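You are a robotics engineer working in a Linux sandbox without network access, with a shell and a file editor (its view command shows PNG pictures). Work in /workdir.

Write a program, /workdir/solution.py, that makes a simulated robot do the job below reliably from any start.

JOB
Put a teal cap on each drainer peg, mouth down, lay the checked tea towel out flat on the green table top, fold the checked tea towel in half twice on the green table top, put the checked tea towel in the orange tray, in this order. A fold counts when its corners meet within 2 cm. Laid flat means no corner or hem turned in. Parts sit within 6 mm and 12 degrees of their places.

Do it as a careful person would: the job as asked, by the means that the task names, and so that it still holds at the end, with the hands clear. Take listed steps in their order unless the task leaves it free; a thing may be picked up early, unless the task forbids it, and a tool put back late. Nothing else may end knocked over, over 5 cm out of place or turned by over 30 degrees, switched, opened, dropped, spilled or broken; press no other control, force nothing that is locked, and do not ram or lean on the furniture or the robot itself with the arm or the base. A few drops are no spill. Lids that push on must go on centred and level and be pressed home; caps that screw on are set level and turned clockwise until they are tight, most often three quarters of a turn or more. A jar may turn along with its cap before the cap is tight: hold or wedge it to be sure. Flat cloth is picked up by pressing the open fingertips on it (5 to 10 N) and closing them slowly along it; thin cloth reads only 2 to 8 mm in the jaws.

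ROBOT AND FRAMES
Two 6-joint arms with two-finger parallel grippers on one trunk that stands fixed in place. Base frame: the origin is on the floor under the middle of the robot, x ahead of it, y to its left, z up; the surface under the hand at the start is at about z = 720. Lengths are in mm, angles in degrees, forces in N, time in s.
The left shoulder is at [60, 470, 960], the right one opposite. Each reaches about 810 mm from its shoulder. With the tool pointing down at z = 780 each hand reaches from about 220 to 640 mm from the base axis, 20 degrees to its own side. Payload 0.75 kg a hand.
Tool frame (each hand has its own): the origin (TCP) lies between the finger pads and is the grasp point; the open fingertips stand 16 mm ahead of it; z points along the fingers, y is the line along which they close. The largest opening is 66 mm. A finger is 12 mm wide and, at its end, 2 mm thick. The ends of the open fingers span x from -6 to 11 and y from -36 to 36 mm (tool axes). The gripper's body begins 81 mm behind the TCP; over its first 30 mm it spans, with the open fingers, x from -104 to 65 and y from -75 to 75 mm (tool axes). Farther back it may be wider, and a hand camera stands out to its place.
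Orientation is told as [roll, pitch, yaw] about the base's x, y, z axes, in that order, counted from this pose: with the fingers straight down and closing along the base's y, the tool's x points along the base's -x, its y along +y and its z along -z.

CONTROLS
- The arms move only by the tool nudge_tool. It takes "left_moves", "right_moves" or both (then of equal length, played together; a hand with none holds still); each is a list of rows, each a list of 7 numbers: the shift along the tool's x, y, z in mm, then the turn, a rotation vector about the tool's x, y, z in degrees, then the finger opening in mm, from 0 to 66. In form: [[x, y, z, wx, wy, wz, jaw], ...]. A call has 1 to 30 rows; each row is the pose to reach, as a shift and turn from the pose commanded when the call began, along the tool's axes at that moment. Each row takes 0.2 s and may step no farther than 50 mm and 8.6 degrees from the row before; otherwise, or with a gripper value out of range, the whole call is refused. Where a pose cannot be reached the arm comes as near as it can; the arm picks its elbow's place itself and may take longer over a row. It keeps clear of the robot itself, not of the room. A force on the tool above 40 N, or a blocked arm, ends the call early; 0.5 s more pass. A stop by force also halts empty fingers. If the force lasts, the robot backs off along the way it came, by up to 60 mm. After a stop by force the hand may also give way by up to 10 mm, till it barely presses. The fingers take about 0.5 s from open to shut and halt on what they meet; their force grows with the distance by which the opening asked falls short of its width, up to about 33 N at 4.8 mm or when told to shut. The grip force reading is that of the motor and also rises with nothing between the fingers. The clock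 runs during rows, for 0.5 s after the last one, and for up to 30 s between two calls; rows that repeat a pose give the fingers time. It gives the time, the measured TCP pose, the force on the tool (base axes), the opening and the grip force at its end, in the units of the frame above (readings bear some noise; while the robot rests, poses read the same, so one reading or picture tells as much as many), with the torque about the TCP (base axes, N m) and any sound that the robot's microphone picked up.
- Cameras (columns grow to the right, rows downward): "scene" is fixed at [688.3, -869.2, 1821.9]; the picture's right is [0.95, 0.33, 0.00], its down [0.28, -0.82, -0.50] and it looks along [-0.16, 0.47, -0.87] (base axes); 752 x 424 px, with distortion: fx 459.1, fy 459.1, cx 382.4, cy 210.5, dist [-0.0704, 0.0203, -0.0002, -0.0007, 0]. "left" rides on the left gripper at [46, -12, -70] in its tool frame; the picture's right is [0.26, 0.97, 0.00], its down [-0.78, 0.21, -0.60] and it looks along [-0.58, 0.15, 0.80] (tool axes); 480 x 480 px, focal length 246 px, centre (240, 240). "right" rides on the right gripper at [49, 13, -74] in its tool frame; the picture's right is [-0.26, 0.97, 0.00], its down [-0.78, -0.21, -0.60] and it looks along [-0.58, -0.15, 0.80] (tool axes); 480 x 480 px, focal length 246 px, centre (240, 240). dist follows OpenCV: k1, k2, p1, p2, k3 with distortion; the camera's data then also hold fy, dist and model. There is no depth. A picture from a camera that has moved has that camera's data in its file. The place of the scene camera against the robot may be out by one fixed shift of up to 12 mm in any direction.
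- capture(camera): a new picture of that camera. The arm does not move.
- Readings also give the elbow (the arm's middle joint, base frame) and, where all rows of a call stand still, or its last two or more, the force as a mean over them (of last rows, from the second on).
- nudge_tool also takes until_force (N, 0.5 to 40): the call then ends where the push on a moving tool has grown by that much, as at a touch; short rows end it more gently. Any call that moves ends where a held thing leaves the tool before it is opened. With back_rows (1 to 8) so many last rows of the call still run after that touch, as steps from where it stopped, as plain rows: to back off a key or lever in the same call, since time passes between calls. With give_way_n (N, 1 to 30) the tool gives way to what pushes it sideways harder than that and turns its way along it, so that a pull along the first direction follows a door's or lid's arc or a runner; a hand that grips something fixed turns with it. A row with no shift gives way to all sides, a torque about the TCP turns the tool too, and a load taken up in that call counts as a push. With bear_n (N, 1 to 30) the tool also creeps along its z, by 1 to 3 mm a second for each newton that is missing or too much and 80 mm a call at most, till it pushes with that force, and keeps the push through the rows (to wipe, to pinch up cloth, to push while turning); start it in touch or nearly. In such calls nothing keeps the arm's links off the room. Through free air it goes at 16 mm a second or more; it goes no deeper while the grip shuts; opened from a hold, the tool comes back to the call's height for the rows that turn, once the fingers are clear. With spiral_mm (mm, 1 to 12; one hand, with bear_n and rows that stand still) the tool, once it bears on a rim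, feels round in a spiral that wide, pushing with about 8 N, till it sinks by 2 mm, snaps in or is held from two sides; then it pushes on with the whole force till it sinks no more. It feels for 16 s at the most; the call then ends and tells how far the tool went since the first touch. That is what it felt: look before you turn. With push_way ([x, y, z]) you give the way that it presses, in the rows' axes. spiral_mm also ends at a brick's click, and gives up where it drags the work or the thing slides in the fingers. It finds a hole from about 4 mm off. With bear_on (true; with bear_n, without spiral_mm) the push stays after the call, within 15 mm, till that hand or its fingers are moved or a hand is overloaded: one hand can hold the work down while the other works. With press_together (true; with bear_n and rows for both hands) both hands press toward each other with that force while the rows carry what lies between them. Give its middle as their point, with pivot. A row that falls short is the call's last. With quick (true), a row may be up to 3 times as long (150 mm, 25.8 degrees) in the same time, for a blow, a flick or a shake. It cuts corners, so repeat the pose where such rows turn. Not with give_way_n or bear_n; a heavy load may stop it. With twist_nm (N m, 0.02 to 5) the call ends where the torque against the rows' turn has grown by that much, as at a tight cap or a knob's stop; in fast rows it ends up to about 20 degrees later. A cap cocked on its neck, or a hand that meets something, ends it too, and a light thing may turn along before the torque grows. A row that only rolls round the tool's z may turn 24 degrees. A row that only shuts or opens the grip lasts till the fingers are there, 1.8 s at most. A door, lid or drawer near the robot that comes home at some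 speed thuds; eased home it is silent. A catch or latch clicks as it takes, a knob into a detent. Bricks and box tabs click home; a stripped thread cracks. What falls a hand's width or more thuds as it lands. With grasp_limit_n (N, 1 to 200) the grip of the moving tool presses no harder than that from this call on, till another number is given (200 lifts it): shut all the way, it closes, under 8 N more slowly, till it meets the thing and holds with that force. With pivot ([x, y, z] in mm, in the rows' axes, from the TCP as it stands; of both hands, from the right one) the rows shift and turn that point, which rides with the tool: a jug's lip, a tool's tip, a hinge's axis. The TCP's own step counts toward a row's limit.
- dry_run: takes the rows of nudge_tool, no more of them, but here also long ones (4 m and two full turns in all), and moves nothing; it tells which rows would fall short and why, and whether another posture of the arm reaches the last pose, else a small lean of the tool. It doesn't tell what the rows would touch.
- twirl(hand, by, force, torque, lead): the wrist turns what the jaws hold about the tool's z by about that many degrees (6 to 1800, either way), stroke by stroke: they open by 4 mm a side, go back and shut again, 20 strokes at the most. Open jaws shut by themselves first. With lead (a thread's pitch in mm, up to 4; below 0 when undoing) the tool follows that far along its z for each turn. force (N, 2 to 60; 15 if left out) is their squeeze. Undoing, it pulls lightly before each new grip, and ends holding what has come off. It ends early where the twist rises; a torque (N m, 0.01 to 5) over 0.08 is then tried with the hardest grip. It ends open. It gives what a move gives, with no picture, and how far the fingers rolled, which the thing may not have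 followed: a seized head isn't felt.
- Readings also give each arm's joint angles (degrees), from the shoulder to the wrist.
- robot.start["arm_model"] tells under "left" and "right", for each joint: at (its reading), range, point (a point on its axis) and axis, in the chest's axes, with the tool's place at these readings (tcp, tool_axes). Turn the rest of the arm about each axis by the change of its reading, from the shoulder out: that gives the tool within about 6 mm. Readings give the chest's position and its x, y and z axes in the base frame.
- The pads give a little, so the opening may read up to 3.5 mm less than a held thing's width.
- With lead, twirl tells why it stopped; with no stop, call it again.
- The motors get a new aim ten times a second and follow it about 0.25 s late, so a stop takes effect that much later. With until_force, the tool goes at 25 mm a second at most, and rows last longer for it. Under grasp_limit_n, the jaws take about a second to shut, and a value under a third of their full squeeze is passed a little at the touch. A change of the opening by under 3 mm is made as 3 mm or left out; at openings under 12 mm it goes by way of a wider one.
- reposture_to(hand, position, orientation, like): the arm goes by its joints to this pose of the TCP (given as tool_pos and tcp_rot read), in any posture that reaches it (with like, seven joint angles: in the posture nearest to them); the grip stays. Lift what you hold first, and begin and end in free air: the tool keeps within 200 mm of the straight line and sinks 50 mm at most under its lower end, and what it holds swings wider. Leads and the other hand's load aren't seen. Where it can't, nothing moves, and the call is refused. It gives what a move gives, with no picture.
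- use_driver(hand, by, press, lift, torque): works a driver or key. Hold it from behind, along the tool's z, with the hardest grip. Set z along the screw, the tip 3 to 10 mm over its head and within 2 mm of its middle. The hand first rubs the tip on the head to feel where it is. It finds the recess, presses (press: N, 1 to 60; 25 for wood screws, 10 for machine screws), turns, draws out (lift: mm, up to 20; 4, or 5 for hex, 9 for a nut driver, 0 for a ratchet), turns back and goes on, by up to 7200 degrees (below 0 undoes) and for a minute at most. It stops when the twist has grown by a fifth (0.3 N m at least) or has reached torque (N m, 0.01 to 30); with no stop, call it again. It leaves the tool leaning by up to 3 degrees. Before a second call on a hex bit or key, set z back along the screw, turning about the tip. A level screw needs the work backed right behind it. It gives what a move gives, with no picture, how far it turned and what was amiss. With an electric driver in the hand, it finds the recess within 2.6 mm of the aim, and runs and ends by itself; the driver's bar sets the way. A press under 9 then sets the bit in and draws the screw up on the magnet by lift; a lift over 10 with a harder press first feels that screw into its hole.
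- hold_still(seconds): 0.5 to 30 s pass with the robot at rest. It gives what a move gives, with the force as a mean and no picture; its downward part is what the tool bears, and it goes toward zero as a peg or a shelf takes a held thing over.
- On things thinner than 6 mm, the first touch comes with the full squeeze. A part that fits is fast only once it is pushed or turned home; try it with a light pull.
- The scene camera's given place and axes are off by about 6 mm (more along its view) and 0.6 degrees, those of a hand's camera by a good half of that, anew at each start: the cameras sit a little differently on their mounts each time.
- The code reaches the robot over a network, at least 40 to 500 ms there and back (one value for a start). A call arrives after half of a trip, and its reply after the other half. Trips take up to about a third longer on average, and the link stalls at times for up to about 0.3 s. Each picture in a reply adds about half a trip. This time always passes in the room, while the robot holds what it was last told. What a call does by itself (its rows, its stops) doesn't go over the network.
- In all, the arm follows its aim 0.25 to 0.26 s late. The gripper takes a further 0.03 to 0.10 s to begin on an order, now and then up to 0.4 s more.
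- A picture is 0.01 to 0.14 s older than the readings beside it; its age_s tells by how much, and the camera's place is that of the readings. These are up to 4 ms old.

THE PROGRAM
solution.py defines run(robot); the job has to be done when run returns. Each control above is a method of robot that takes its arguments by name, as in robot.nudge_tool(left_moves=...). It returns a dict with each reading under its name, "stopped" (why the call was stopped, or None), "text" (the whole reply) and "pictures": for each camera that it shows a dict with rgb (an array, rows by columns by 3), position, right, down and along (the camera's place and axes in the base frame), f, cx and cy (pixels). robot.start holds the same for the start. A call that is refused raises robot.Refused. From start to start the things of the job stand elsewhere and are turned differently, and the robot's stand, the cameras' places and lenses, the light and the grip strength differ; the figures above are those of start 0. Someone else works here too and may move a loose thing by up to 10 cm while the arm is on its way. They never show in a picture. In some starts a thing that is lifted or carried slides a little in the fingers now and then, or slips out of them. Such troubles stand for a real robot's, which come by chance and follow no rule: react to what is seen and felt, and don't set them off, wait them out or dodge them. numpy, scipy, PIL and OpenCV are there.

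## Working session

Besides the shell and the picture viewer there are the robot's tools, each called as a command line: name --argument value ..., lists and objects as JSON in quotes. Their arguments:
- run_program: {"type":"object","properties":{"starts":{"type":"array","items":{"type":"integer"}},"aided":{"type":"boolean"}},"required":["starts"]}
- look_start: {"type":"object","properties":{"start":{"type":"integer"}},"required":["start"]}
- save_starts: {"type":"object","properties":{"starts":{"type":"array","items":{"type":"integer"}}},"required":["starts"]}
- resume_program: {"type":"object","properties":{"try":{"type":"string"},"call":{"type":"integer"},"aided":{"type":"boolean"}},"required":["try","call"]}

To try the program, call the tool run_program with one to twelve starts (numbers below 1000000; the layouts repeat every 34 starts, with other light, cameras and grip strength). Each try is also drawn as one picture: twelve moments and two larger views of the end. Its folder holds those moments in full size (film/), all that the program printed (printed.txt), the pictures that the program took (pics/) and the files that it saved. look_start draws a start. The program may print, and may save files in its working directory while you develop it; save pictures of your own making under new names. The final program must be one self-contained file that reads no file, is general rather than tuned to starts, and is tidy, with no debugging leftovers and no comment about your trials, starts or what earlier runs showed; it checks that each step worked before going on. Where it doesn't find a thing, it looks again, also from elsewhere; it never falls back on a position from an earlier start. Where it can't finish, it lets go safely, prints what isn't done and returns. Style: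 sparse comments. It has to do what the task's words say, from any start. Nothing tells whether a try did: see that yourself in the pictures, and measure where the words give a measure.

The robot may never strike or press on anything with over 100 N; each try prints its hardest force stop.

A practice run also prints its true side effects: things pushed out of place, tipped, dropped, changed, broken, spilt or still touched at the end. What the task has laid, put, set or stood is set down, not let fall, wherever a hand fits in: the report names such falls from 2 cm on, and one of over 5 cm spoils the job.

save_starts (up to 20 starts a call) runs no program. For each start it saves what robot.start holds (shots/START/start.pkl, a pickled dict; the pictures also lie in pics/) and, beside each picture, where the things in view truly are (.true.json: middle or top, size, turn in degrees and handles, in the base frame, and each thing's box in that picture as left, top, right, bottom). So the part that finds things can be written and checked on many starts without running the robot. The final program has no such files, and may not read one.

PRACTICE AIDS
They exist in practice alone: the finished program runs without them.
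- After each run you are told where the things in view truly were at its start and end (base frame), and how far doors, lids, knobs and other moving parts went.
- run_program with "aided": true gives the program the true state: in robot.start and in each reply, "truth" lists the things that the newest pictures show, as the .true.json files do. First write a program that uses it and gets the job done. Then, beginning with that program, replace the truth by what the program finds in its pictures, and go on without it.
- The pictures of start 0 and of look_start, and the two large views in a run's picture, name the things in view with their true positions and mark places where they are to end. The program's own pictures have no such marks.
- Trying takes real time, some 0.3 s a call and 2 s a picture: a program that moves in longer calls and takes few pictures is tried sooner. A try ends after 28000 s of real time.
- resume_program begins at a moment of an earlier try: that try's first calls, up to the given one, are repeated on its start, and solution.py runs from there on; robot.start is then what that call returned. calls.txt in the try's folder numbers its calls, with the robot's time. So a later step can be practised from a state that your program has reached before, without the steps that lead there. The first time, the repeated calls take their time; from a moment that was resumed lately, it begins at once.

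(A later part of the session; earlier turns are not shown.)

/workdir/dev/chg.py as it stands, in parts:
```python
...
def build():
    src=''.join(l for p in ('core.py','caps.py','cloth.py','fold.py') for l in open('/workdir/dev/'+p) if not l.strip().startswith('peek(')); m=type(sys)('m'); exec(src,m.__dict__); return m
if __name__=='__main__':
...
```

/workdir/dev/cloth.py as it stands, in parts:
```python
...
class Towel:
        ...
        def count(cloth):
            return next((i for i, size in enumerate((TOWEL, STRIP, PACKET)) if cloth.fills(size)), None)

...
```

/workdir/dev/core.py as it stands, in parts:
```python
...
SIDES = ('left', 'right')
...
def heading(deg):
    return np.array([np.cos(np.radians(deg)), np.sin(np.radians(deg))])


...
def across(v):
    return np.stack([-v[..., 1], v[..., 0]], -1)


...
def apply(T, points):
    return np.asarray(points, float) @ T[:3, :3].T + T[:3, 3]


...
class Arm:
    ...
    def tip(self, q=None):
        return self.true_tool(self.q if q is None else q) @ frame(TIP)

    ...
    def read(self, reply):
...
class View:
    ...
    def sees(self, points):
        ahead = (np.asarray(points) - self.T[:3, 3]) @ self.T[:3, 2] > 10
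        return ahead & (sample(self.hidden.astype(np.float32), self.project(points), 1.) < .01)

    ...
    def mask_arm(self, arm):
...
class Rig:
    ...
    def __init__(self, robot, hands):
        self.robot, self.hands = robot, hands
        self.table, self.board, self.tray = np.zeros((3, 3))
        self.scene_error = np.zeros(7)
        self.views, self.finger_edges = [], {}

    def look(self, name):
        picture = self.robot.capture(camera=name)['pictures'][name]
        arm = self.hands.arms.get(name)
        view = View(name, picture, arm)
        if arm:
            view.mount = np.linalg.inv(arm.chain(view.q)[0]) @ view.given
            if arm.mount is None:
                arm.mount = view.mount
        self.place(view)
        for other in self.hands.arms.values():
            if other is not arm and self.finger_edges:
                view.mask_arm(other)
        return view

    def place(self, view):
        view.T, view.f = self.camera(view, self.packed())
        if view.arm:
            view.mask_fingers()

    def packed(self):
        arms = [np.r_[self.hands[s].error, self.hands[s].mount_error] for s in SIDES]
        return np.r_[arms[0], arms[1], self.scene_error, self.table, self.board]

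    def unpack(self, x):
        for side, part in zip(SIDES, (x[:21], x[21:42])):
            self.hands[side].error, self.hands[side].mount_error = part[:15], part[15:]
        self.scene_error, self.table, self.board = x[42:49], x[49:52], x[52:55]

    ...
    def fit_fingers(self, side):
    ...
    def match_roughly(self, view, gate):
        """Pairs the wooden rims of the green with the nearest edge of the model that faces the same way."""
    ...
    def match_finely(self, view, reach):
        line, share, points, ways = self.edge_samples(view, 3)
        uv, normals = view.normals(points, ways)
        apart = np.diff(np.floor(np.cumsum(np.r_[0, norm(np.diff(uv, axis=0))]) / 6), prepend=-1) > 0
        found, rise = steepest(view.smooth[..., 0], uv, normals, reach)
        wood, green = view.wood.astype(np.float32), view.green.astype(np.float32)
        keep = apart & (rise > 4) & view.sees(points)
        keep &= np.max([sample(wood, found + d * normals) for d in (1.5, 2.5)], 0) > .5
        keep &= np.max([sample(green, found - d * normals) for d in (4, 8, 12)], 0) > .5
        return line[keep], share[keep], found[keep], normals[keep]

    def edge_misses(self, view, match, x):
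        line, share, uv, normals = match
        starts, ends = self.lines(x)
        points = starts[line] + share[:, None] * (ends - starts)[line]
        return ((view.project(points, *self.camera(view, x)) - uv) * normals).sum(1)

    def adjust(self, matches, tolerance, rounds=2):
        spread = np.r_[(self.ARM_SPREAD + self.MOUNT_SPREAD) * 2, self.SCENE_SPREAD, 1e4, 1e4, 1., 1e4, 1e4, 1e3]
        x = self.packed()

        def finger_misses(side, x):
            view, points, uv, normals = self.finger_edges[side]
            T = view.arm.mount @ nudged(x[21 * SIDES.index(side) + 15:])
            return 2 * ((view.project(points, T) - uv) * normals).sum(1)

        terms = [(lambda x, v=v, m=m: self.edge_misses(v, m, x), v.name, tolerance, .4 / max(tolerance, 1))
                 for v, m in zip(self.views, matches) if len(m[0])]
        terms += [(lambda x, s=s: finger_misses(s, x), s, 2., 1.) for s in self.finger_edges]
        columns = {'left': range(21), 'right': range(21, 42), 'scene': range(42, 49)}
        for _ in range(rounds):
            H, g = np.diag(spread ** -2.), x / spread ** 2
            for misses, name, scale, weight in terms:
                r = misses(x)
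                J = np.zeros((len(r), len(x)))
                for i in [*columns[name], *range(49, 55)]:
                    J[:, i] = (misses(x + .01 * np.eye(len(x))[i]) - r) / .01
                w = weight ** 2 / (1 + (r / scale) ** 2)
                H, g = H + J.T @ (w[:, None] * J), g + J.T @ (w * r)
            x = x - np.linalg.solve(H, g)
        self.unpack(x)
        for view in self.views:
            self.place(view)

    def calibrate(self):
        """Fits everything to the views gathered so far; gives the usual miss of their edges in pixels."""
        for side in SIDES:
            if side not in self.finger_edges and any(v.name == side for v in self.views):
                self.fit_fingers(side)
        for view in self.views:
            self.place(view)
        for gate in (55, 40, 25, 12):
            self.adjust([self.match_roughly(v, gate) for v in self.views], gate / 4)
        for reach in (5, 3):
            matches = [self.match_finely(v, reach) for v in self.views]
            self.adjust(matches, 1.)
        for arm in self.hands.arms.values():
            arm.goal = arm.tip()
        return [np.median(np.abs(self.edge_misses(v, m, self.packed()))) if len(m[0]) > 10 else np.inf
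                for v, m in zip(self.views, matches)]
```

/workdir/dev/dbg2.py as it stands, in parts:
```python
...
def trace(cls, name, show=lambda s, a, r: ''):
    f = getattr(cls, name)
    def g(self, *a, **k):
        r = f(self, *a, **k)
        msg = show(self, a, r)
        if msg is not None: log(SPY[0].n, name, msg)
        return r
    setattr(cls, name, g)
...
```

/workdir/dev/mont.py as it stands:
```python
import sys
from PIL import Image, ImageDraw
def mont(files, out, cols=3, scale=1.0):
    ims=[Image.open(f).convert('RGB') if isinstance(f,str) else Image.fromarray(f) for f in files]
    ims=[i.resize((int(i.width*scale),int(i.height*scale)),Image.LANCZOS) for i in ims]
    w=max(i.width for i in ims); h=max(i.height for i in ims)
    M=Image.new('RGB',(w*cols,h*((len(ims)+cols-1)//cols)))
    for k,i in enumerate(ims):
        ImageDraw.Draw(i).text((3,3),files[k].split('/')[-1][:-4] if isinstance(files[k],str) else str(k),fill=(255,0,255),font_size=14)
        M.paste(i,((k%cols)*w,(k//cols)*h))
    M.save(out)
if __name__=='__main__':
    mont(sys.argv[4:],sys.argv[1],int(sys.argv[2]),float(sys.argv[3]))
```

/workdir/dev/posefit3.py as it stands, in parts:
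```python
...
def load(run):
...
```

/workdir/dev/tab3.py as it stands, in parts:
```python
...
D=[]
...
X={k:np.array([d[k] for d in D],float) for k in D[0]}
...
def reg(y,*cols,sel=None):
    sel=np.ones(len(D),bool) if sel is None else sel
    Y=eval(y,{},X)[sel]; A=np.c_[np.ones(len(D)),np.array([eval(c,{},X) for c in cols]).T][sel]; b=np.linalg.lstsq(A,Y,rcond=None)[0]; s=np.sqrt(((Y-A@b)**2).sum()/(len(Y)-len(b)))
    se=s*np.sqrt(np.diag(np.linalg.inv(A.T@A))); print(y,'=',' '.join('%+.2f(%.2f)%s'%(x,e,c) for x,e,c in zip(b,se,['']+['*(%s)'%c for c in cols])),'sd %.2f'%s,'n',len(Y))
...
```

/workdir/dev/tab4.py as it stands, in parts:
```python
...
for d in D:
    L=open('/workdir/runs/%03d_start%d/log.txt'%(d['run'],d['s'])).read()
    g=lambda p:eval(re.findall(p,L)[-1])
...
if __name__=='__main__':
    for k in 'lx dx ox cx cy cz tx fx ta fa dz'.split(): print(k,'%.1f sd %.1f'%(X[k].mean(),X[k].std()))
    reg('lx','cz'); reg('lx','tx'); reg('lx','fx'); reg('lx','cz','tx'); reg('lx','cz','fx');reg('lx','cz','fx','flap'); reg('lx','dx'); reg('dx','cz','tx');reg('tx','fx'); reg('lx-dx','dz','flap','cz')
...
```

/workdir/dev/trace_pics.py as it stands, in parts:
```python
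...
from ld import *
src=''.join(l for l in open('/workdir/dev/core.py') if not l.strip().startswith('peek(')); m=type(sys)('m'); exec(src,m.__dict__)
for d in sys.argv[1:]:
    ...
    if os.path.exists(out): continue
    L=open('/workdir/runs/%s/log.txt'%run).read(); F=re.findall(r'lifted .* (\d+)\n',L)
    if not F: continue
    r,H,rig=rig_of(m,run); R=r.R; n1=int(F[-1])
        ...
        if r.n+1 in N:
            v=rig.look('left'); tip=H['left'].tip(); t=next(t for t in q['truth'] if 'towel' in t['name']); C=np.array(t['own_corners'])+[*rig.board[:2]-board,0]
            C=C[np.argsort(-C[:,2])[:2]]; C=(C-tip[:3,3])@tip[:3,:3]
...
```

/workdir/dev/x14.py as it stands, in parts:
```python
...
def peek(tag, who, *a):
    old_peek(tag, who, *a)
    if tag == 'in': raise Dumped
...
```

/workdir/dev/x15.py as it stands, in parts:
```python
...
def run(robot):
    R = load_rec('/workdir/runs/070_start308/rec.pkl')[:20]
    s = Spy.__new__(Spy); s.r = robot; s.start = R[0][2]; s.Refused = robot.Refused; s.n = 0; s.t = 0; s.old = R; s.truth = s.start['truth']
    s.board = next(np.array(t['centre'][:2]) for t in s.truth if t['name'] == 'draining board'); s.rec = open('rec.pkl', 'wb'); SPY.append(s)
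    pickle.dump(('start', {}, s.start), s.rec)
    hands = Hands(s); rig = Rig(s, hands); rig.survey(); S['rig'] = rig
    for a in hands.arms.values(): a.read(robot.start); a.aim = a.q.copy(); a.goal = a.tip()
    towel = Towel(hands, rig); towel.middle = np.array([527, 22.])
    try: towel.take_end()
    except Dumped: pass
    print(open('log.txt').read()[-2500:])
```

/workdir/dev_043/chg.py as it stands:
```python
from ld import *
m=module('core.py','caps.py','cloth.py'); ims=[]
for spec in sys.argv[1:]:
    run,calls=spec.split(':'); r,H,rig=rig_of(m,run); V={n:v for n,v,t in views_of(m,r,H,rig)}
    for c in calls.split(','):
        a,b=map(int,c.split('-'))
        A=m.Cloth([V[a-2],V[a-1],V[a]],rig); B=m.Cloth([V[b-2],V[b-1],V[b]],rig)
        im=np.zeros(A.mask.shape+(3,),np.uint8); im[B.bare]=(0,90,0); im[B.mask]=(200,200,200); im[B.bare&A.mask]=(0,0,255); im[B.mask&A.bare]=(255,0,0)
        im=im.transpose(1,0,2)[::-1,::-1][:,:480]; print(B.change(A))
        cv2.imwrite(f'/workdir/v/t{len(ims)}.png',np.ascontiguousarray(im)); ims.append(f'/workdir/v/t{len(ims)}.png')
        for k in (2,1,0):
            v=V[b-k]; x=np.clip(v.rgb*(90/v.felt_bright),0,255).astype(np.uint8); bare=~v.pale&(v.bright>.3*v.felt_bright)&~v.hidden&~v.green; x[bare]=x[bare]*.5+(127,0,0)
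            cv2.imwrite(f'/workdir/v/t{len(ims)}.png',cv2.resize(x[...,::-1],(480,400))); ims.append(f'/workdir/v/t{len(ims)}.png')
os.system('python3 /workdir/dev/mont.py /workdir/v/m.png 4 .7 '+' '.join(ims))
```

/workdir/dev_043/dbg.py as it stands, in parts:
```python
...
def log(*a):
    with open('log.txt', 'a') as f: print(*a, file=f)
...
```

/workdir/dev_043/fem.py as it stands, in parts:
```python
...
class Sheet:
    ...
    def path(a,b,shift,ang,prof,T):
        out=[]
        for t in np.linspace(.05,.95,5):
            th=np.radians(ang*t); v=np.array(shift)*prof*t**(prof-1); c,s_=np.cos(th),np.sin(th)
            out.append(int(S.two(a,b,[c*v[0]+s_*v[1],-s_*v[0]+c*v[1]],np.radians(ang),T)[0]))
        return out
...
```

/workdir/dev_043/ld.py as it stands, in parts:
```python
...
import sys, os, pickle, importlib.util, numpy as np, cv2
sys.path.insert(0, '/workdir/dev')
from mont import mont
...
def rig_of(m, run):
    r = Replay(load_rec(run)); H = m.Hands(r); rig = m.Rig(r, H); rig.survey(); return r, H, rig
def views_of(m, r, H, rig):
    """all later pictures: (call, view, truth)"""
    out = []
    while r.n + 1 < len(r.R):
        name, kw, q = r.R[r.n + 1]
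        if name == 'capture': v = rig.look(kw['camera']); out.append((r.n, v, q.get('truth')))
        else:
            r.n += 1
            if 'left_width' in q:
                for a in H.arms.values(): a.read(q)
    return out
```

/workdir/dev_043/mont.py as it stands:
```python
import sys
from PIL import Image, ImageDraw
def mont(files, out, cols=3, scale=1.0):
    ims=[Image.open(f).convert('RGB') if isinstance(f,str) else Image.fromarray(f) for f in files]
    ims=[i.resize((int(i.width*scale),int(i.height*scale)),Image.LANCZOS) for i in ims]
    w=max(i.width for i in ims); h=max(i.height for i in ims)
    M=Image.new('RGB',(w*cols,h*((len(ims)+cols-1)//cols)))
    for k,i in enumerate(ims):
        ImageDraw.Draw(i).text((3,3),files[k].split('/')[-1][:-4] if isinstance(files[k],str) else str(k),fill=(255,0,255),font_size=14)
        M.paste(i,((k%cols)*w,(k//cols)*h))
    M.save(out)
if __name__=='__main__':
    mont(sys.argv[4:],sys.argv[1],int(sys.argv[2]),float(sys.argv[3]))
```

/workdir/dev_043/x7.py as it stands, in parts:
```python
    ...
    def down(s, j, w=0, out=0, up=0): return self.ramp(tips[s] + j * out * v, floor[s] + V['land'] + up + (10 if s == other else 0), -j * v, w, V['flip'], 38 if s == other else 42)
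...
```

View /workdir/v/m.png

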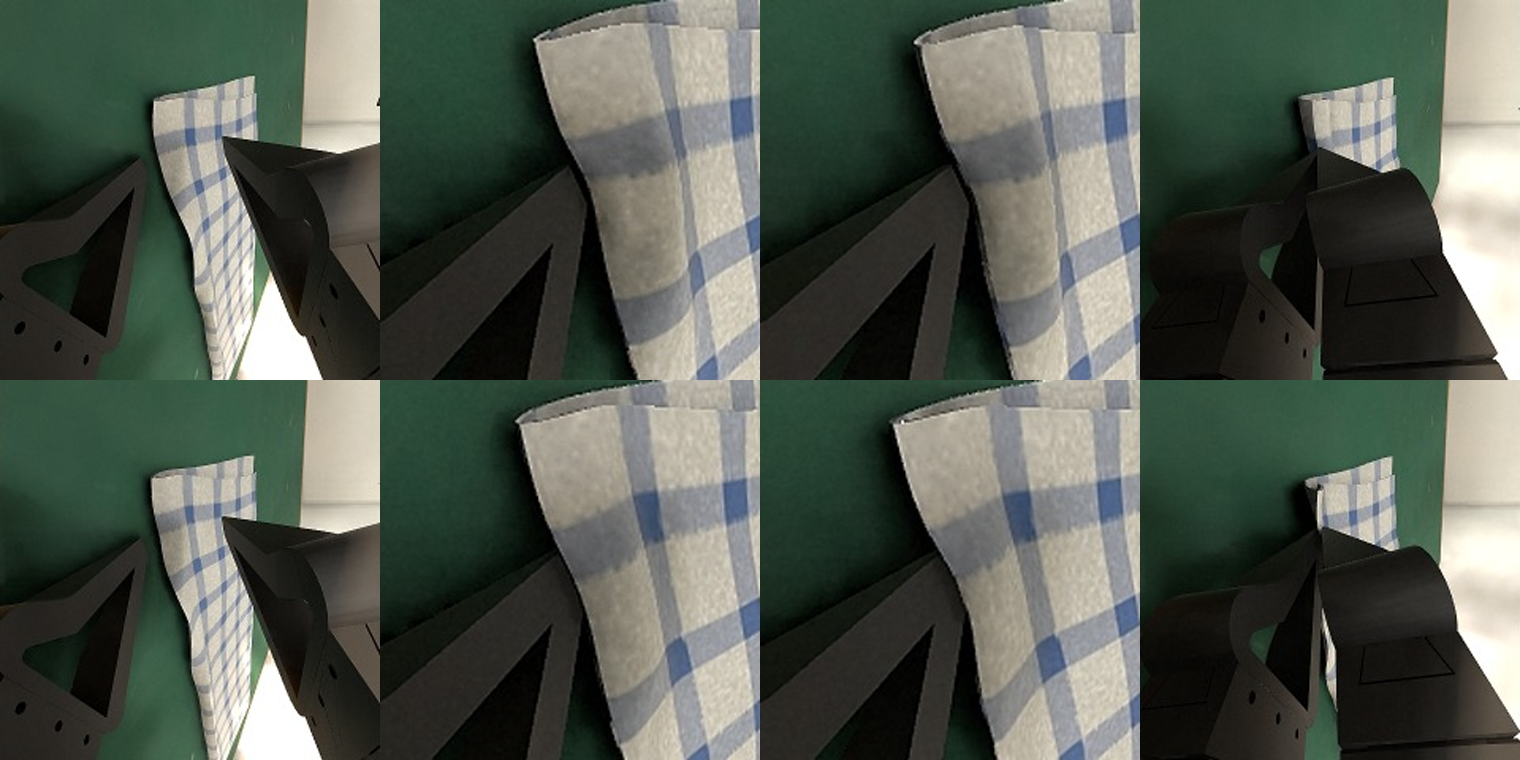

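```bash
cd /workdir && export OMP_NUM_THREADS=1 && mkdir -p dev_068 && cp dev/{core,caps,cloth,fold,main}.py dev_068/ && python3 - <<'E'
p='dev/core.py'; s=open(p).read()
def rep(a,b):
    global s
    assert s.count(a)==1,a; s=s.replace(a,b)
rep("""        self.views, self.finger_edges = [], {}

    def look(self, name):
""","""        self.views, self.finger_edges = [], {}
        self.prior = None

    def look(self, name, learn=False):
""")
rep("""                view.mask_arm(other)
        return view
""","""                view.mask_arm(other)
        if learn and arm:
            self.refine(view)
        return view
""")
rep("""        keep = apart & (rise > 4) & view.sees(points)
""","""        side_on = (line > 3) & (((view.T[:3, 3] - points)[:, :2] * across(ways)).sum(1) > 0)
        keep = apart & (rise > 4) & view.sees(points) & ~side_on
""")
rep("""    def adjust(self, matches, tolerance, rounds=2):
        spread = np.r_[(self.ARM_SPREAD + self.MOUNT_SPREAD) * 2, self.SCENE_SPREAD, 1e4, 1e4, 1., 1e4, 1e4, 1e3]
        x = self.packed()
""","""    def adjust(self, views, matches, tolerance, fingers=()):
        \"\"\"Weighs the matches against what was known before; gives the new estimate and its information matrix.\"\"\"
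        x, (mean, information) = self.packed(), self.prior
""")
rep("for v, m in zip(self.views, matches) if len(m[0])]","for v, m in zip(views, matches) if len(m[0])]")
rep("s, 2., 1.) for s in self.finger_edges]","s, 2., 1.) for s in fingers]")
rep("""        for _ in range(rounds):
            H, g = np.diag(spread ** -2.), x / spread ** 2
""","""        for _ in range(2):
            H, g = information, information @ (x - mean)
""")
rep("""        self.unpack(x)
        for view in self.views:
            self.place(view)

    def calibrate""","""        self.unpack(x)
        for view in views:
            self.place(view)
        return x, H

    def refine(self, view):
        \"\"\"Takes one more view into the fit, since the arms' errors differ with their posture.\"\"\"
        for reach in (8, 4):
            self.adjust([view], [self.match_finely(view, reach)], reach / 2)
        self.prior = self.adjust([view], [self.match_finely(view, 3)], 1.)

    def calibrate""")
rep("""        for side in SIDES:
            if side not in self.finger_edges and any(v.name == side for v in self.views):
                self.fit_fingers(side)
""","""        spread = np.r_[(self.ARM_SPREAD + self.MOUNT_SPREAD) * 2, self.SCENE_SPREAD, 1e4, 1e4, 1., 1e4, 1e4, 1e3]
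        self.prior = 0 * spread, np.diag(spread ** -2.)
        for side in SIDES:
            self.fit_fingers(side)
""")
rep("self.adjust([self.match_roughly(v, gate) for v in self.views], gate / 4)","self.adjust(self.views, [self.match_roughly(v, gate) for v in self.views], gate / 4, SIDES)")
rep("""            self.adjust(matches, 1.)
""","""            fit = self.adjust(self.views, matches, 1., SIDES)
        self.prior = fit
""")
open(p,'w').write(s)
E
cat > dev/shadow.py <<'E'
"""replays a try's record with the old calibration and with the refined one"""
import sys,re,time; sys.path.insert(0,'/workdir/dev')
from ld import *
def build(d):
    src=''.join(l for p in ('core.py','caps.py','cloth.py','fold.py') for l in open('/workdir/%s/%s'%(d,p)) if not l.strip().startswith('peek(')); m=type(sys)('m'); exec(src,m.__dict__); return m
mo,mn=build('dev_068'),build('dev'); np.set_printoptions(precision=1,suppress=True,linewidth=200)
for d in sys.argv[1:]:
    run=d.rstrip('/').split('/')[-1]; L=open('/workdir/runs/%s/log.txt'%run).read()
    ro,Ho,rigo=rig_of(mo,run); rn,Hn,rign=rig_of(mn,run); rn.R=R=ro.R
    n1=int(re.findall(r'\n(\d+) inspect',L)[0])-4; F=re.findall(r'lifted .* (\d+)\n',L); nl=int(F[-1]) if F else 1e9
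    board=np.array(next(x for x in R[0][2]['truth'] if x['name']=='draining board')['centre'][:2])
    out=dict(caps=[],touch=[],nl=nl,survey=(rigo.packed(),rign.packed())); last=None; t0=0; k=0
    for n in range(ro.n+1,len(R)):
        name,kw,q=R[n]
        if name=='capture':
            if n<n1 or kw['camera']=='scene' or (R[n-1][0]=='capture' and R[n-1][1]==kw): continue
            ro.n=rn.n=n-1; s=kw['camera']; vo=rigo.look(s); t=time.process_time(); vn=rign.look(s,True); t0+=time.process_time()-t; k+=1
            tw=next((t for t in q['truth'] if 'towel' in t['name']),None); e=dict(n=n,side=s,C=tw and np.array(tw['own_corners']),q=Ho[s].q)
            for tag,m,rig,H,v in (('o',mo,rigo,Ho,vo),('n',mn,rign,Hn,vn)):
                mt=rign.match_finely(vn,4) ; e['m'+tag]=np.median(np.abs(rig.edge_misses(v,mt,rig.packed()))) if len(mt[0])>10 else np.nan
                e['tip'+tag]={a:H[a].tip() for a in H.arms}; e['off'+tag]=rig.board[:2]-board; e['T'+tag]=v.T; e['x'+tag]=rig.packed()
            out['caps'].append(e)
        elif 'left_width' in q:
            for H in (Ho,Hn):
                for a in H.arms.values(): a.read(q)
            for s in ('left','right'):
                if s+'_moves' in kw and len(kw[s+'_moves'])==8 and len(kw)==1 and Ho[s].width>30 and n>n1:
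                    f=lambda H:mo.apply(H[s].tip(),[0,-H[s].width/2*np.sign(H[s].tip()[2,1]),0])[2]-720
                    if abs(f(Ho))<9 and abs(Ho[s].tip()[2,2])<.75: out['touch'].append((n,s,round(f(Ho),1),round(f(Hn),1)))
    pickle.dump(out,open('/workdir/runs/%s/shadow.pkl'%run,'wb'))
    M=np.array([[e['mo'],e['mn']] for e in out['caps']]); print(run,'miss',np.nanmean(M,0),np.nanmax(M,0),'cpu %.2f'%(t0/k),[(s[0],float(a),float(b)) for n,s,a,b in out['touch']],flush=True)
E
(timeout 560 python3 dev/shadow.py runs/070_start308 runs/068_start* > /tmp/a.txt 2>&1 &) ; timeout 560 python3 dev/shadow.py runs/063_start*; sleep 20; cat /tmp/a.txt
```

```text
063_start248 miss [1.4 0.4] [10.   2.5] cpu 0.09 [('r', 5.3, 4.2), ('l', 3.1, 3.8), ('r', 5.1, 3.1)]
063_start249 miss [3.4 0.3] [16.1  3.5] cpu 0.10 [('r', 4.1, 4.7), ('l', 5.0, 5.0), ('r', 2.9, 3.7)]
063_start250 miss [1.5 0.4] [14.9  3.2] cpu 0.10 [('r', 1.7, 1.9), ('l', 5.0, 5.9), ('r', 2.0, 3.6)]
063_start251 miss [0.8 0.3] [2.6 2. ] cpu 0.10 [('r', 0.5, 1.3), ('l', 5.8, 5.5), ('r', 1.1, 2.4)]
063_start252 miss [1.3 0.4] [14.5  1.8] cpu 0.11 [('r', 3.5, 3.1), ('l', 4.9, 5.4), ('r', 3.7, 3.9)]
063_start253 miss [0.9 0.3] [5.8 2.5] cpu 0.09 [('r', 2.2, 2.3), ('l', 4.8, 5.7), ('r', 3.3, 3.5)]
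063_start254 miss [1.3 0.3] [8.  3.5] cpu 0.10 [('r', 2.7, 4.0), ('l', 4.5, 4.9), ('r', 2.7, 3.0)]
063_start255 miss [1.7 0.4] [16.2  1.2] cpu 0.10 [('r', 1.1, 1.4), ('l', 3.9, 4.6), ('r', 2.3, 3.0)]
063_start256 miss [1.3 0.3] [11.8  0.5] cpu 0.09 [('r', 2.2, 3.8), ('l', 4.4, 5.0), ('r', 1.6, 3.5)]
063_start257 miss [1.3 0.3] [11.6  1. ] cpu 0.09 [('r', 3.9, 2.5), ('l', 3.9, 4.1), ('r', 3.7, 3.3)]
063_start258 miss [0.8 0.3] [5.6 1.2] cpu 0.08 [('r', 3.6, 3.2), ('l', 3.3, 4.6), ('r', 3.8, 3.6)]
063_start259 miss [0.8 0.3] [5.3 0.5] cpu 0.08 [('r', 2.9, 2.8), ('l', 4.2, 5.4), ('r', 3.9, 4.1)]
070_start308 miss [3.8 0.1] [7.7 0.5] cpu 0.11 []
068_start260 miss [1.5 0.4] [15.5  3.5] cpu 0.09 [('r', 4.3, 4.2), ('l', 4.7, 4.5), ('r', 3.8, 4.5)]
068_start261 miss [0.6 0.3] [2.7 1.3] cpu 0.09 [('r', 2.1, 2.3), ('l', 4.7, 4.5), ('r', 3.2, 3.7)]
068_start262 miss [1.5 0.4] [10.4  1.5] cpu 0.10 [('r', 1.2, 2.0), ('l', 5.9, 5.3), ('r', 1.8, 3.2)]
068_start263 miss [0.7 0.3] [2.3 2. ] cpu 0.08 [('r', 4.1, 2.9), ('l', 4.3, 4.7), ('r', 5.3, 4.5)]
068_start264 miss [0.8 0.3] [3.7 1. ] cpu 0.08 [('r', 2.2, 3.0), ('l', 5.0, 4.7), ('r', 2.4, 3.6)]
068_start265 miss [0.9 0.3] [2.9 1.6] cpu 0.08 [('r', 2.7, 2.9), ('l', 4.5, 4.8), ('r', 3.1, 3.9)]
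068_start266 miss [1.1 0.3] [9.9 2. ] cpu 0.10 [('r', 5.1, 4.4), ('l', 4.3, 5.0), ('r', 5.7, 3.7)]
068_start267 miss [2.6 0.4] [14.   3.3] cpu 0.09 [('r', -0.9, 0.5), ('l', 4.6, 4.6), ('r', -0.5, 3.1)]
068_start268 miss [2.3 0.3] [14.7  2.2] cpu 0.09 [('r', 2.8, 3.5), ('l', 4.3, 4.3), ('r', 2.6, 3.1), ('l', 4.5, 4.4), ('r', 2.9, 3.3), ('l', 4.5, 4.4), ('r', 2.8, 3.2), ('l', 4.4, 4.1), ('r', 2.8, 3.6)]
068_start269 miss [0.8 0.2] [10.5  1. ] cpu 0.08 [('r', 3.6, 2.2), ('l', 4.6, 5.5), ('r', 5.0, 3.8)]
068_start270 miss [1.8 0.4] [15.7  3.3] cpu 0.09 [('r', 4.6, 3.0), ('l', 4.3, 5.0), ('r', 3.8, 3.8)]
```

```bash
cd /workdir && export OMP_NUM_THREADS=1 && cat /tmp/a.txt | tail -1; cat > dev/shadow2.py <<'E'
import sys; sys.path.insert(0,'/workdir/dev')
import tab4, pickle
from tab4 import *
from posefit3 import m, load
H,rig,W=load('068_start260')
def tip(x,s,q): rig.unpack(x); return H[s].tip(q)[:3,3]
def reproject(e,p):
    To,Tn=e['To'],e['Tn']; ray=Tn[:3,:3]@To[:3,:3].T@(p-To[:3,3]); return Tn[:3,3]+ray*(p[2]-Tn[2,3])/ray[2]-p
D[:]=[d for d in D if d['run'] in (63,68)]
for d in D:
    run='%03d_start%d'%(d['run'],d['s']); S=pickle.load(open('/workdir/runs/%s/shadow.pkl'%run,'rb')); L=open('/workdir/runs/%s/log.txt'%run).read()
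    th=float(re.findall(r'low was.* u (\S+)',L)[-1]); u=m.heading(th); M=np.array([u,m.across(u)])
    E=[e for e in S['caps'] if e['side']=='left' and e['n']>S['nl']]; z=[e['tipo']['left'][2,3]-720 for e in E]
    i=next(i for i,h in enumerate(z) if h<50); low,down=E[i],E[i+1]
    C=low['C']+[*low['offo'],0]; far=C[np.argmin(C[:,2]+1e-3*0)]; far=min(C[C[:,2]<727],key=lambda c:-(c[:2]@u))
    df=reproject(low,far); dt=down['tipn']['left'][:3,3]-down['tipo']['left'][:3,3]
    d['La'],d['Lx']=M@(dt-df)[:2]; d['Lz']=dt[2]
    dr=low['tipn']['right'][:3,3]-low['tipo']['right'][:3,3]; d['Ra'],d['Rx']=M@(dr-df)[:2]; d['Rz']=dr[2]
    P=[e for e in S['caps'] if e['side']=='left' and e['n']<=S['nl']]; cu=[e for e in P if e['tipo']['left'][2,3]>830][-1]; cl=P[-2]
    C=cu['C']+[*cu['offo'],0]; near=min(C,key=lambda c:c[:2]@u); dc=reproject(cu,near)
    d['Pa'],d['Px']=M@(cl['tipn']['left'][:3,3]-cl['tipo']['left'][:3,3]-dc)[:2]
    d['Qa'],d['Qx']=M@(cl['tipn']['right'][:3,3]-cl['tipo']['right'][:3,3]-dc)[:2]
    d['Pz']=(cl['tipn']['left']-cl['tipo']['left'])[2,3]; d['Qz']=(cl['tipn']['right']-cl['tipo']['right'])[2,3]
    d['nfa'],d['nfx']=np.array([d['fa'],d['fx']])+M@(df[:2]-(low['offn']-low['offo']))
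X.clear(); X.update({k:np.array([d[k] for d in D],float) for k in D[0]})
for k in 'La Lx Lz Ra Rx Rz Pa Px Pz Qa Qx Qz fa nfa fx nfx lo li lx dz'.split(): print(k,'%.1f sd %.1f'%(X[k].mean(),X[k].std()),end=' | ')
print()
reg('lx','Lx','Px'); reg('lx','Lx','Px','Lz-Pz'); reg('lo','La'); reg('li','La'); reg('li','La','Ra+Qa'); reg('lo','La','Ra+Qa'); reg('dz','Lz-Pz'); reg('cz','Px'); reg('gap','abs(Lx)','La','Ra+Qa'); reg('ei','La','Ra+Qa');reg('mid','La','Ra+Qa')
E
python3 dev/shadow2.py
```

```text
068_start271 miss [1.3 0.3] [15.5  2. ] cpu 0.09 [('r', 2.2, 3.0), ('l', 3.1, 4.6), ('r', 2.9, 3.3)]
La 0.3 sd 0.2 | Lx 0.7 sd 0.3 | Lz 1.4 sd 0.7 | Ra -1.0 sd 1.4 | Rx 0.7 sd 1.4 | Rz 0.4 sd 1.1 | Pa 1.3 sd 0.7 | Px 1.1 sd 0.4 | Pz 0.6 sd 0.6 | Qa -0.1 sd 1.3 | Qx 0.1 sd 1.6 | Qz -0.1 sd 1.2 | fa -2.8 sd 2.3 | nfa -2.1 sd 2.2 | fx 0.9 sd 1.4 | nfx 0.4 sd 1.2 | lo 2.7 sd 2.0 | li -10.8 sd 3.2 | lx -4.6 sd 3.4 | dz 30.7 sd 4.4 | 
lx = -5.53(2.64) +2.54(2.16)*(Lx) -0.89(1.92)*(Px) sd 3.54 n 24
lx = -5.69(2.81) +2.31(2.48)*(Lx) -0.96(2.00)*(Px) +0.54(2.61)*(Lz-Pz) sd 3.63 n 24
lo = +3.00(0.72) -1.17(2.29)*(La) sd 2.11 n 24
li = -9.55(1.09) -4.97(3.47)*(La) sd 3.18 n 24
li = -9.53(1.11) -4.50(3.66)*(La) +0.12(0.26)*(Ra+Qa) sd 3.24 n 24
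lo = +3.02(0.72) -0.47(2.37)*(La) +0.19(0.17)*(Ra+Qa) sd 2.10 n 24
dz = +28.38(2.30) +3.08(2.80)*(Lz-Pz) sd 4.43 n 24
cz = -26.10(1.37) +3.54(1.21)*(Px) sd 2.24 n 24
gap = +13.69(2.29) +2.94(2.95)*(abs(Lx)) +6.23(5.34)*(La) +0.64(0.37)*(Ra+Qa) sd 4.51 n 24
ei = -10.01(1.95) -14.95(6.46)*(La) -0.57(0.46)*(Ra+Qa) sd 5.73 n 24
mid = -113.79(0.51) -0.60(1.70)*(La) -0.02(0.12)*(Ra+Qa) sd 1.50 n 24
```

```bash
cd /workdir && for s in 301 302 300; do ls runs/069_start$s/pics | grep png | tail -42 | tr '\n' ' '; echo; done
```

```text
224_left.png 225_right.png 227_scene.png 228_left.png 229_right.png 237_scene.png 238_left.png 239_right.png 241_scene.png 242_left.png 243_right.png 245_scene.png 246_left.png 247_right.png 249_scene.png 250_left.png 251_right.png 253_left.png 254_right.png 280_left.png 284_left.png 285_right.png 287_left.png 304_scene.png 305_left.png 306_right.png 308_right.png 309_scene.png 311_scene.png 312_left.png 313_right.png 315_scene.png 316_left.png 317_right.png 324_scene.png 325_left.png 326_right.png 329_right.png 339_scene.png 346_right.png 347_scene.png 350_right.png 
203_right.png 211_scene.png 212_left.png 213_right.png 215_left.png 216_right.png 245_left.png 257_scene.png 258_left.png 259_right.png 261_left.png 262_right.png 287_left.png 297_scene.png 298_left.png 299_right.png 301_left.png 302_right.png 331_left.png 334_left.png 335_right.png 337_left.png 350_scene.png 351_left.png 352_right.png 354_right.png 355_scene.png 357_scene.png 358_left.png 359_right.png 361_scene.png 362_left.png 363_right.png 371_scene.png 372_left.png 373_right.png 376_right.png 385_scene.png 392_right.png 393_scene.png 396_right.png 398_right.png 
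206_left.png 207_right.png 209_scene.png 210_left.png 211_right.png 219_scene.png 220_left.png 221_right.png 223_scene.png 224_left.png 225_right.png 227_scene.png 228_left.png 229_right.png 231_scene.png 232_left.png 233_right.png 235_left.png 236_right.png 265_left.png 268_left.png 269_right.png 271_left.png 285_scene.png 286_left.png 287_right.png 289_right.png 290_scene.png 292_scene.png 293_left.png 294_right.png 296_scene.png 297_left.png 298_right.png 306_scene.png 307_left.png 308_right.png 311_right.png 322_scene.png 329_right.png 330_scene.png 333_right.png 
```

```bash
cd /workdir && A=runs/069_start301/pics B=runs/069_start302/pics C=runs/069_start300/pics; python3 dev/mont.py v/m.png 4 .8 $A/253_left.png $A/280_left.png $A/287_left.png $A/305_left.png $B/245_left.png $B/287_left.png $B/331_left.png $B/337_left.png $C/235_left.png $C/265_left.png $C/271_left.png $C/286_left.png
```

```text
(no output)
```

View /workdir/v/m.png

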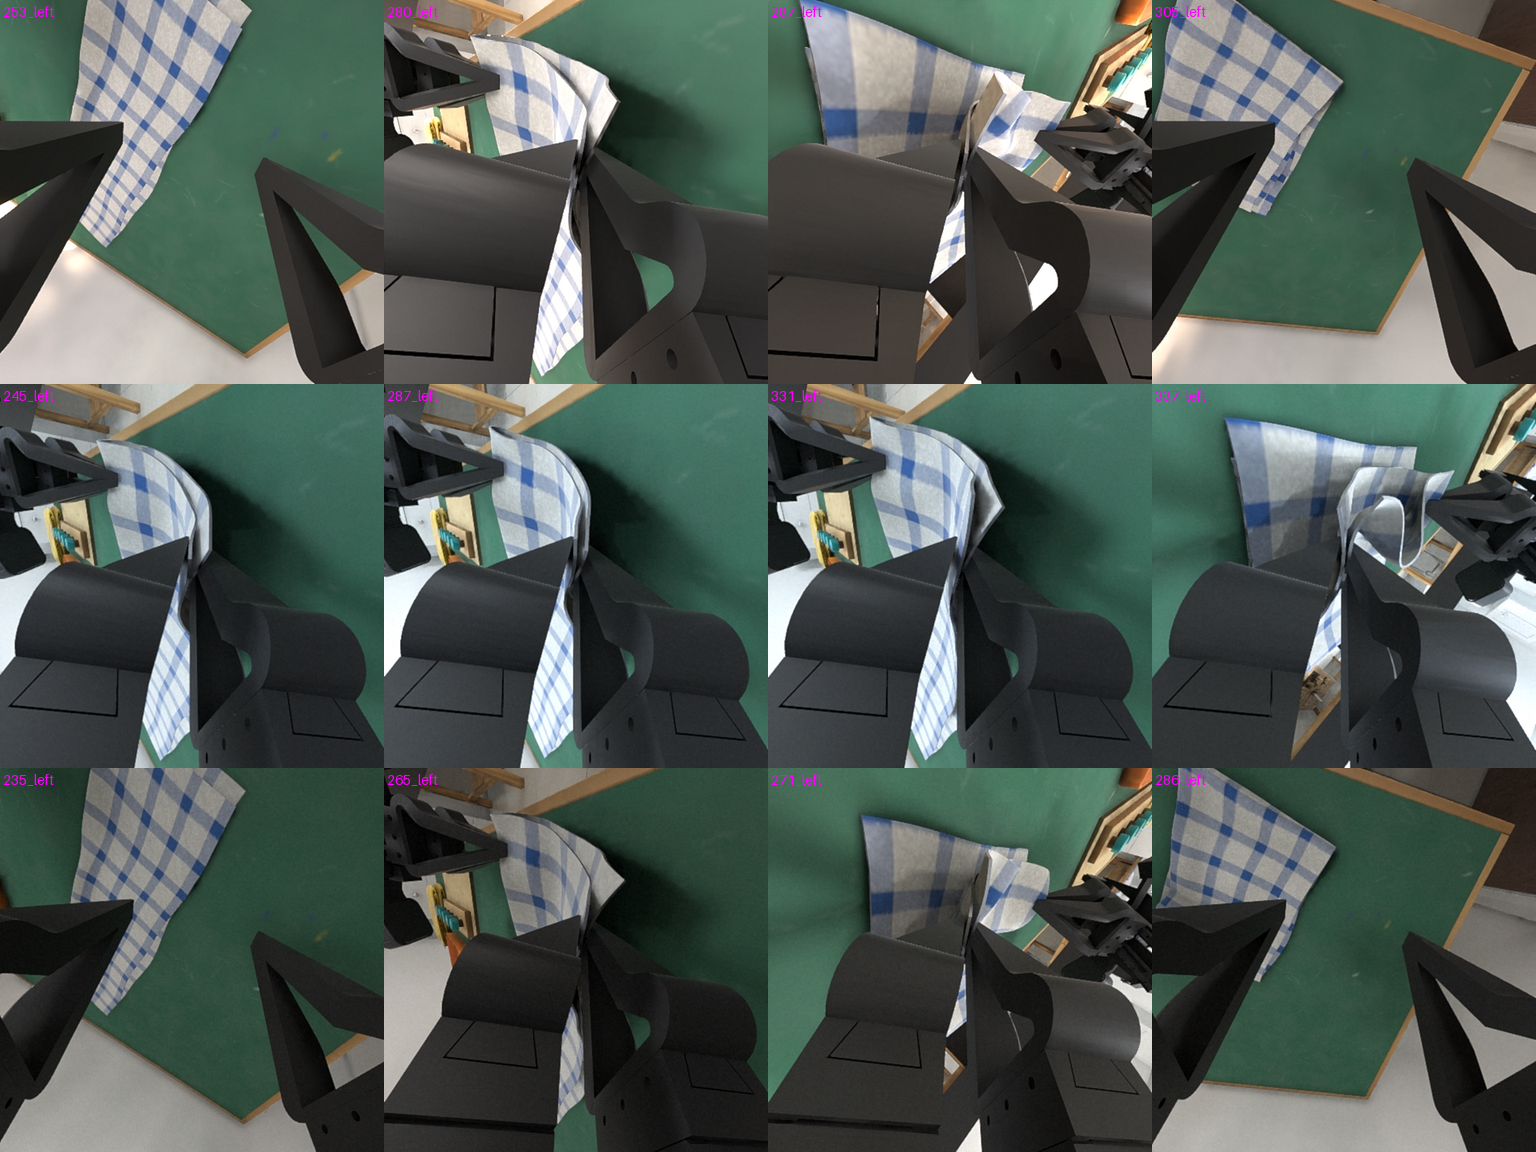

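```bash
cd /workdir && A=runs/069_start301/pics B=runs/069_start302/pics C=runs/069_start300/pics; python3 dev/mont.py v/m.png 3 .9 $A/284_left.png $A/285_right.png $A/287_left.png $C/268_left.png $C/269_right.png $C/271_left.png; grep -h "high guess\|low was" runs/068_start*/log.txt runs/063_start*/log.txt | paste - - | cut -c1-150; for f in $A/287 $C/271 $B/337; do cat ${f}_left.json; echo; done
```

```text
  high guess [2, 1] found [-3, -2] end [-11, -153]	  low was [-3, -2] found [-4, 1] u -22
  high guess [4, -4] found [-3, -3] end [-9, -153]	  low was [-3, -3] found [-3, 0] u -20
  high guess [3, 1] found [2, -6] end [-3, -158]	  low was [1, -6] found [2, 1] u -19
  high guess [4, -1] found [-3, 1] end [-3, -150]	  low was [-3, 1] found [-1, 2] u -18
  high guess [1, -3] found [-3, -2] end [-12, -155]	  low was [-3, -2] found [-2, 0] u -24
  high guess [-2, 6] found [-3, -4] end [-13, -156]	  low was [-3, -4] found [-4, 1] u -20
  high guess [-2, 2] found [-4, 6] end [-7, -157]	  low was [-4, 6] found [-5, 1] u -18
  high guess [1, -1] found [-4, -14] end [-9, -158]	  low was [-4, -14] found [-5, 0] u -20
  high guess [6, 7] found [-1, -3] end [-12, -158]	  low was [-1, -3] found [-1, -1] u -28
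  high guess [1, -4] found [-1, -1] end [-1, -154]	  low was [-1, -1] found [0, -1] u -20
  high guess [-4, 8] found [-5, 1] end [-21, -155]	  low was [-5, 0] found [-6, 2] u -24
  high guess [-2, -5] found [-5, -1] end [-15, -153]	  low was [-5, -1] found [-6, 0] u -22
  high guess [4, -1] found [0, 7] end [-3, -149]	  low was [0, 7] found [-1, 1] u -19
  high guess [2, -5] found [-3, -1] end [-3, -162]	  low was [-3, -1] found [-2, -1] u -18
  high guess [1, 7] found [-1, -7] end [-3, -152]	  low was [-1, -7] found [2, -1] u -18
  high guess [0, -7] found [-2, -6] end [-14, -156]	  low was [-1, -6] found [-3, 0] u -26
  high guess [-1, 2] found [-2, -2] end [-1, -149]	  low was [-2, -2] found [-3, 2] u -15
  high guess [1, -4] found [0, 0] end [-7, -155]	  low was [0, 0] found [-5, 3] u -21
  high guess [1, -8] found [-4, 3] end [-7, -154]	  low was [-4, 3] found [-4, 0] u -18
  high guess [6, 0] found [1, -8] end [-8, -158]	  low was [1, -7] found [-1, 2] u -23
  high guess [1, 7] found [0, -6] end [-6, -154]	  low was [0, -6] found [-1, 1] u -20
  high guess [-3, 1] found [-3, -1] end [-10, -152]	  low was [-3, -1] found [-4, 0] u -20
  high guess [-1, 0] found [-3, 3] end [-5, -151]	  low was [-3, 3] found [-4, 4] u -18
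  high guess [1, 3] found [-6, -1] end [-10, -156]	  low was [-6, -1] found [-6, 4] u -20
{"position": [552.4, 126.0, 803.7], "right": [0.0271, -0.7166, 0.6968], "down": [-0.6484, 0.5181, 0.5579], "along": [-0.7609, -0.4669, -0.4507], "f": 245.7, "cx": 240.0, "cy": 240.0, "age_s": 0.028}
{"position": [563.1, 144.0, 800.8], "right": [0.014, -0.7378, 0.6748], "down": [-0.5905, 0.5386, 0.6011], "along": [-0.807, -0.4069, -0.4281], "f": 245.7, "cx": 240.0, "cy": 240.0, "age_s": 0.042}
{"position": [574.9, 142.3, 807.3], "right": [-0.0771, -0.6744, 0.7343], "down": [-0.5345, 0.6497, 0.5406], "along": [-0.8417, -0.3508, -0.4105], "f": 245.7, "cx": 240.0, "cy": 240.0, "age_s": 0.023}
```

View /workdir/v/m.png

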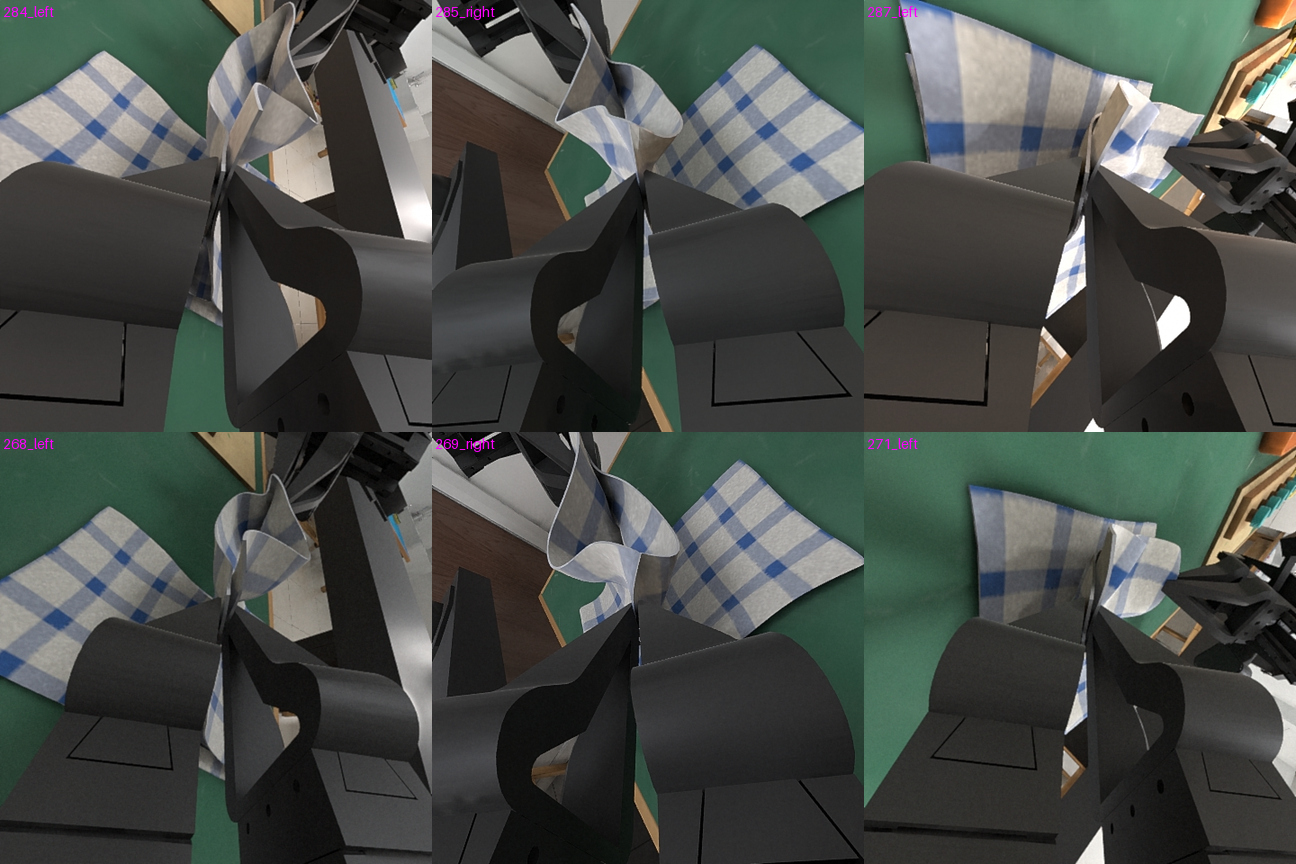

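```bash
cd /workdir && export OMP_NUM_THREADS=1 && cat > dev/hemdepth.py <<'E'
import sys; sys.path.insert(0,'/workdir/dev')
from tab4 import *
import pickle, cv2
from scipy.ndimage import map_coordinates
from mont import mont
ims=[]
def proj(v,P):
    L=(P-v['T'][:3,3])@v['T'][:3,:3]; return L[:,:2]/L[:,2:]*v['f']+v['centre']
for d in D:
    V=pickle.load(open('/workdir/runs/%03d_start%d/trace.pkl'%(d['run'],d['s']),'rb')); v=V[0]; s=-np.sign(v['tip'][2,1]); z=np.arange(-50,0,.25); im=v['rgb'].copy()
    for x in (-4,0,4,8):
        uv=proj(v,np.c_[z*0+x,z*0+s*(v['w']/2-1.5),z]); p=map_coordinates(v['pale']*1.,uv.T[::-1],order=1)
        k=np.argmax(np.convolve(p,np.ones(16)/16,'valid')>.9); d['h%d'%(x+4)]=z[k]
        cv2.line(im,tuple(uv[0].astype(int).tolist()),tuple(uv[k].astype(int).tolist()),(255,0,0),1)
    d['c0']=v['C'][0,2]; d['c1']=V[1]['C'][0,2]; d['x0']=v['C'][0,0]
    if d['run']==68: ims.append(im[60:340,200:480])
X.update({k:np.array([d[k] for d in D],float) for k in D[0]})
for k in 'h0 h4 h8 h12 c0 c1 cz'.split(): print(k,'%.1f sd %.1f'%(X[k].mean(),X[k].std())); reg('lx',k,'tx')
reg('lx','flap','tx'); reg('cz','h4'); reg('cz','h4','flap');reg('lx','h4','flap','tx'); reg('lx','h12','flap','tx'); reg('lx','h12','h0','tx'); reg('lx','dz','tx'); reg('lx','dz','h4','tx'); reg('lx','tx')
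mont(ims,'/workdir/v/m.png',4,1.3)
E
python3 dev/hemdepth.py
```

```text
h0 -45.1 sd 4.5
lx = +24.61(8.04) +0.16(0.11)*(h0) +0.72(0.27)*(tx) sd 3.18 n 47
h4 -23.0 sd 2.0
lx = +12.25(8.04) -0.63(0.23)*(h4) +1.03(0.25)*(tx) sd 3.01 n 47
h8 -22.6 sd 2.2
lx = +11.10(7.74) -0.67(0.20)*(h8) +1.01(0.23)*(tx) sd 2.91 n 47
h12 -25.7 sd 9.1
lx = +21.00(7.48) -0.12(0.05)*(h12) +0.94(0.24)*(tx) sd 3.07 n 47
c0 -21.0 sd 2.8
lx = +7.16(6.99) -0.68(0.14)*(c0) +0.86(0.21)*(tx) sd 2.61 n 47
c1 -22.1 sd 2.6
lx = +4.11(6.26) -0.86(0.13)*(c1) +0.91(0.18)*(tx) sd 2.33 n 47
cz -22.1 sd 2.7
lx = +5.41(6.45) -0.80(0.13)*(cz) +0.91(0.19)*(tx) sd 2.41 n 47
lx = +30.21(8.81) -0.26(0.13)*(flap) +0.91(0.25)*(tx) sd 3.13 n 47
cz = -7.29(3.97) +0.65(0.17)*(h4) sd 2.37 n 47
cz = -24.12(4.54) +0.43(0.14)*(h4) +0.43(0.08)*(flap) sd 1.89 n 47
lx = +19.40(9.59) -0.54(0.23)*(h4) -0.18(0.13)*(flap) +1.04(0.24)*(tx) sd 2.98 n 47
lx = +30.66(8.24) -0.13(0.05)*(h12) -0.29(0.12)*(flap) +1.00(0.23)*(tx) sd 2.93 n 47
lx = +23.69(7.70) -0.11(0.05)*(h12) +0.14(0.11)*(h0) +0.82(0.26)*(tx) sd 3.05 n 47
lx = +11.98(7.49) +0.38(0.11)*(dz) +0.93(0.23)*(tx) sd 2.87 n 47
lx = +7.04(7.62) +0.32(0.11)*(dz) -0.45(0.22)*(h4) +1.04(0.23)*(tx) sd 2.77 n 47
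lx = +21.47(7.86) +0.86(0.25)*(tx) sd 3.23 n 47
```

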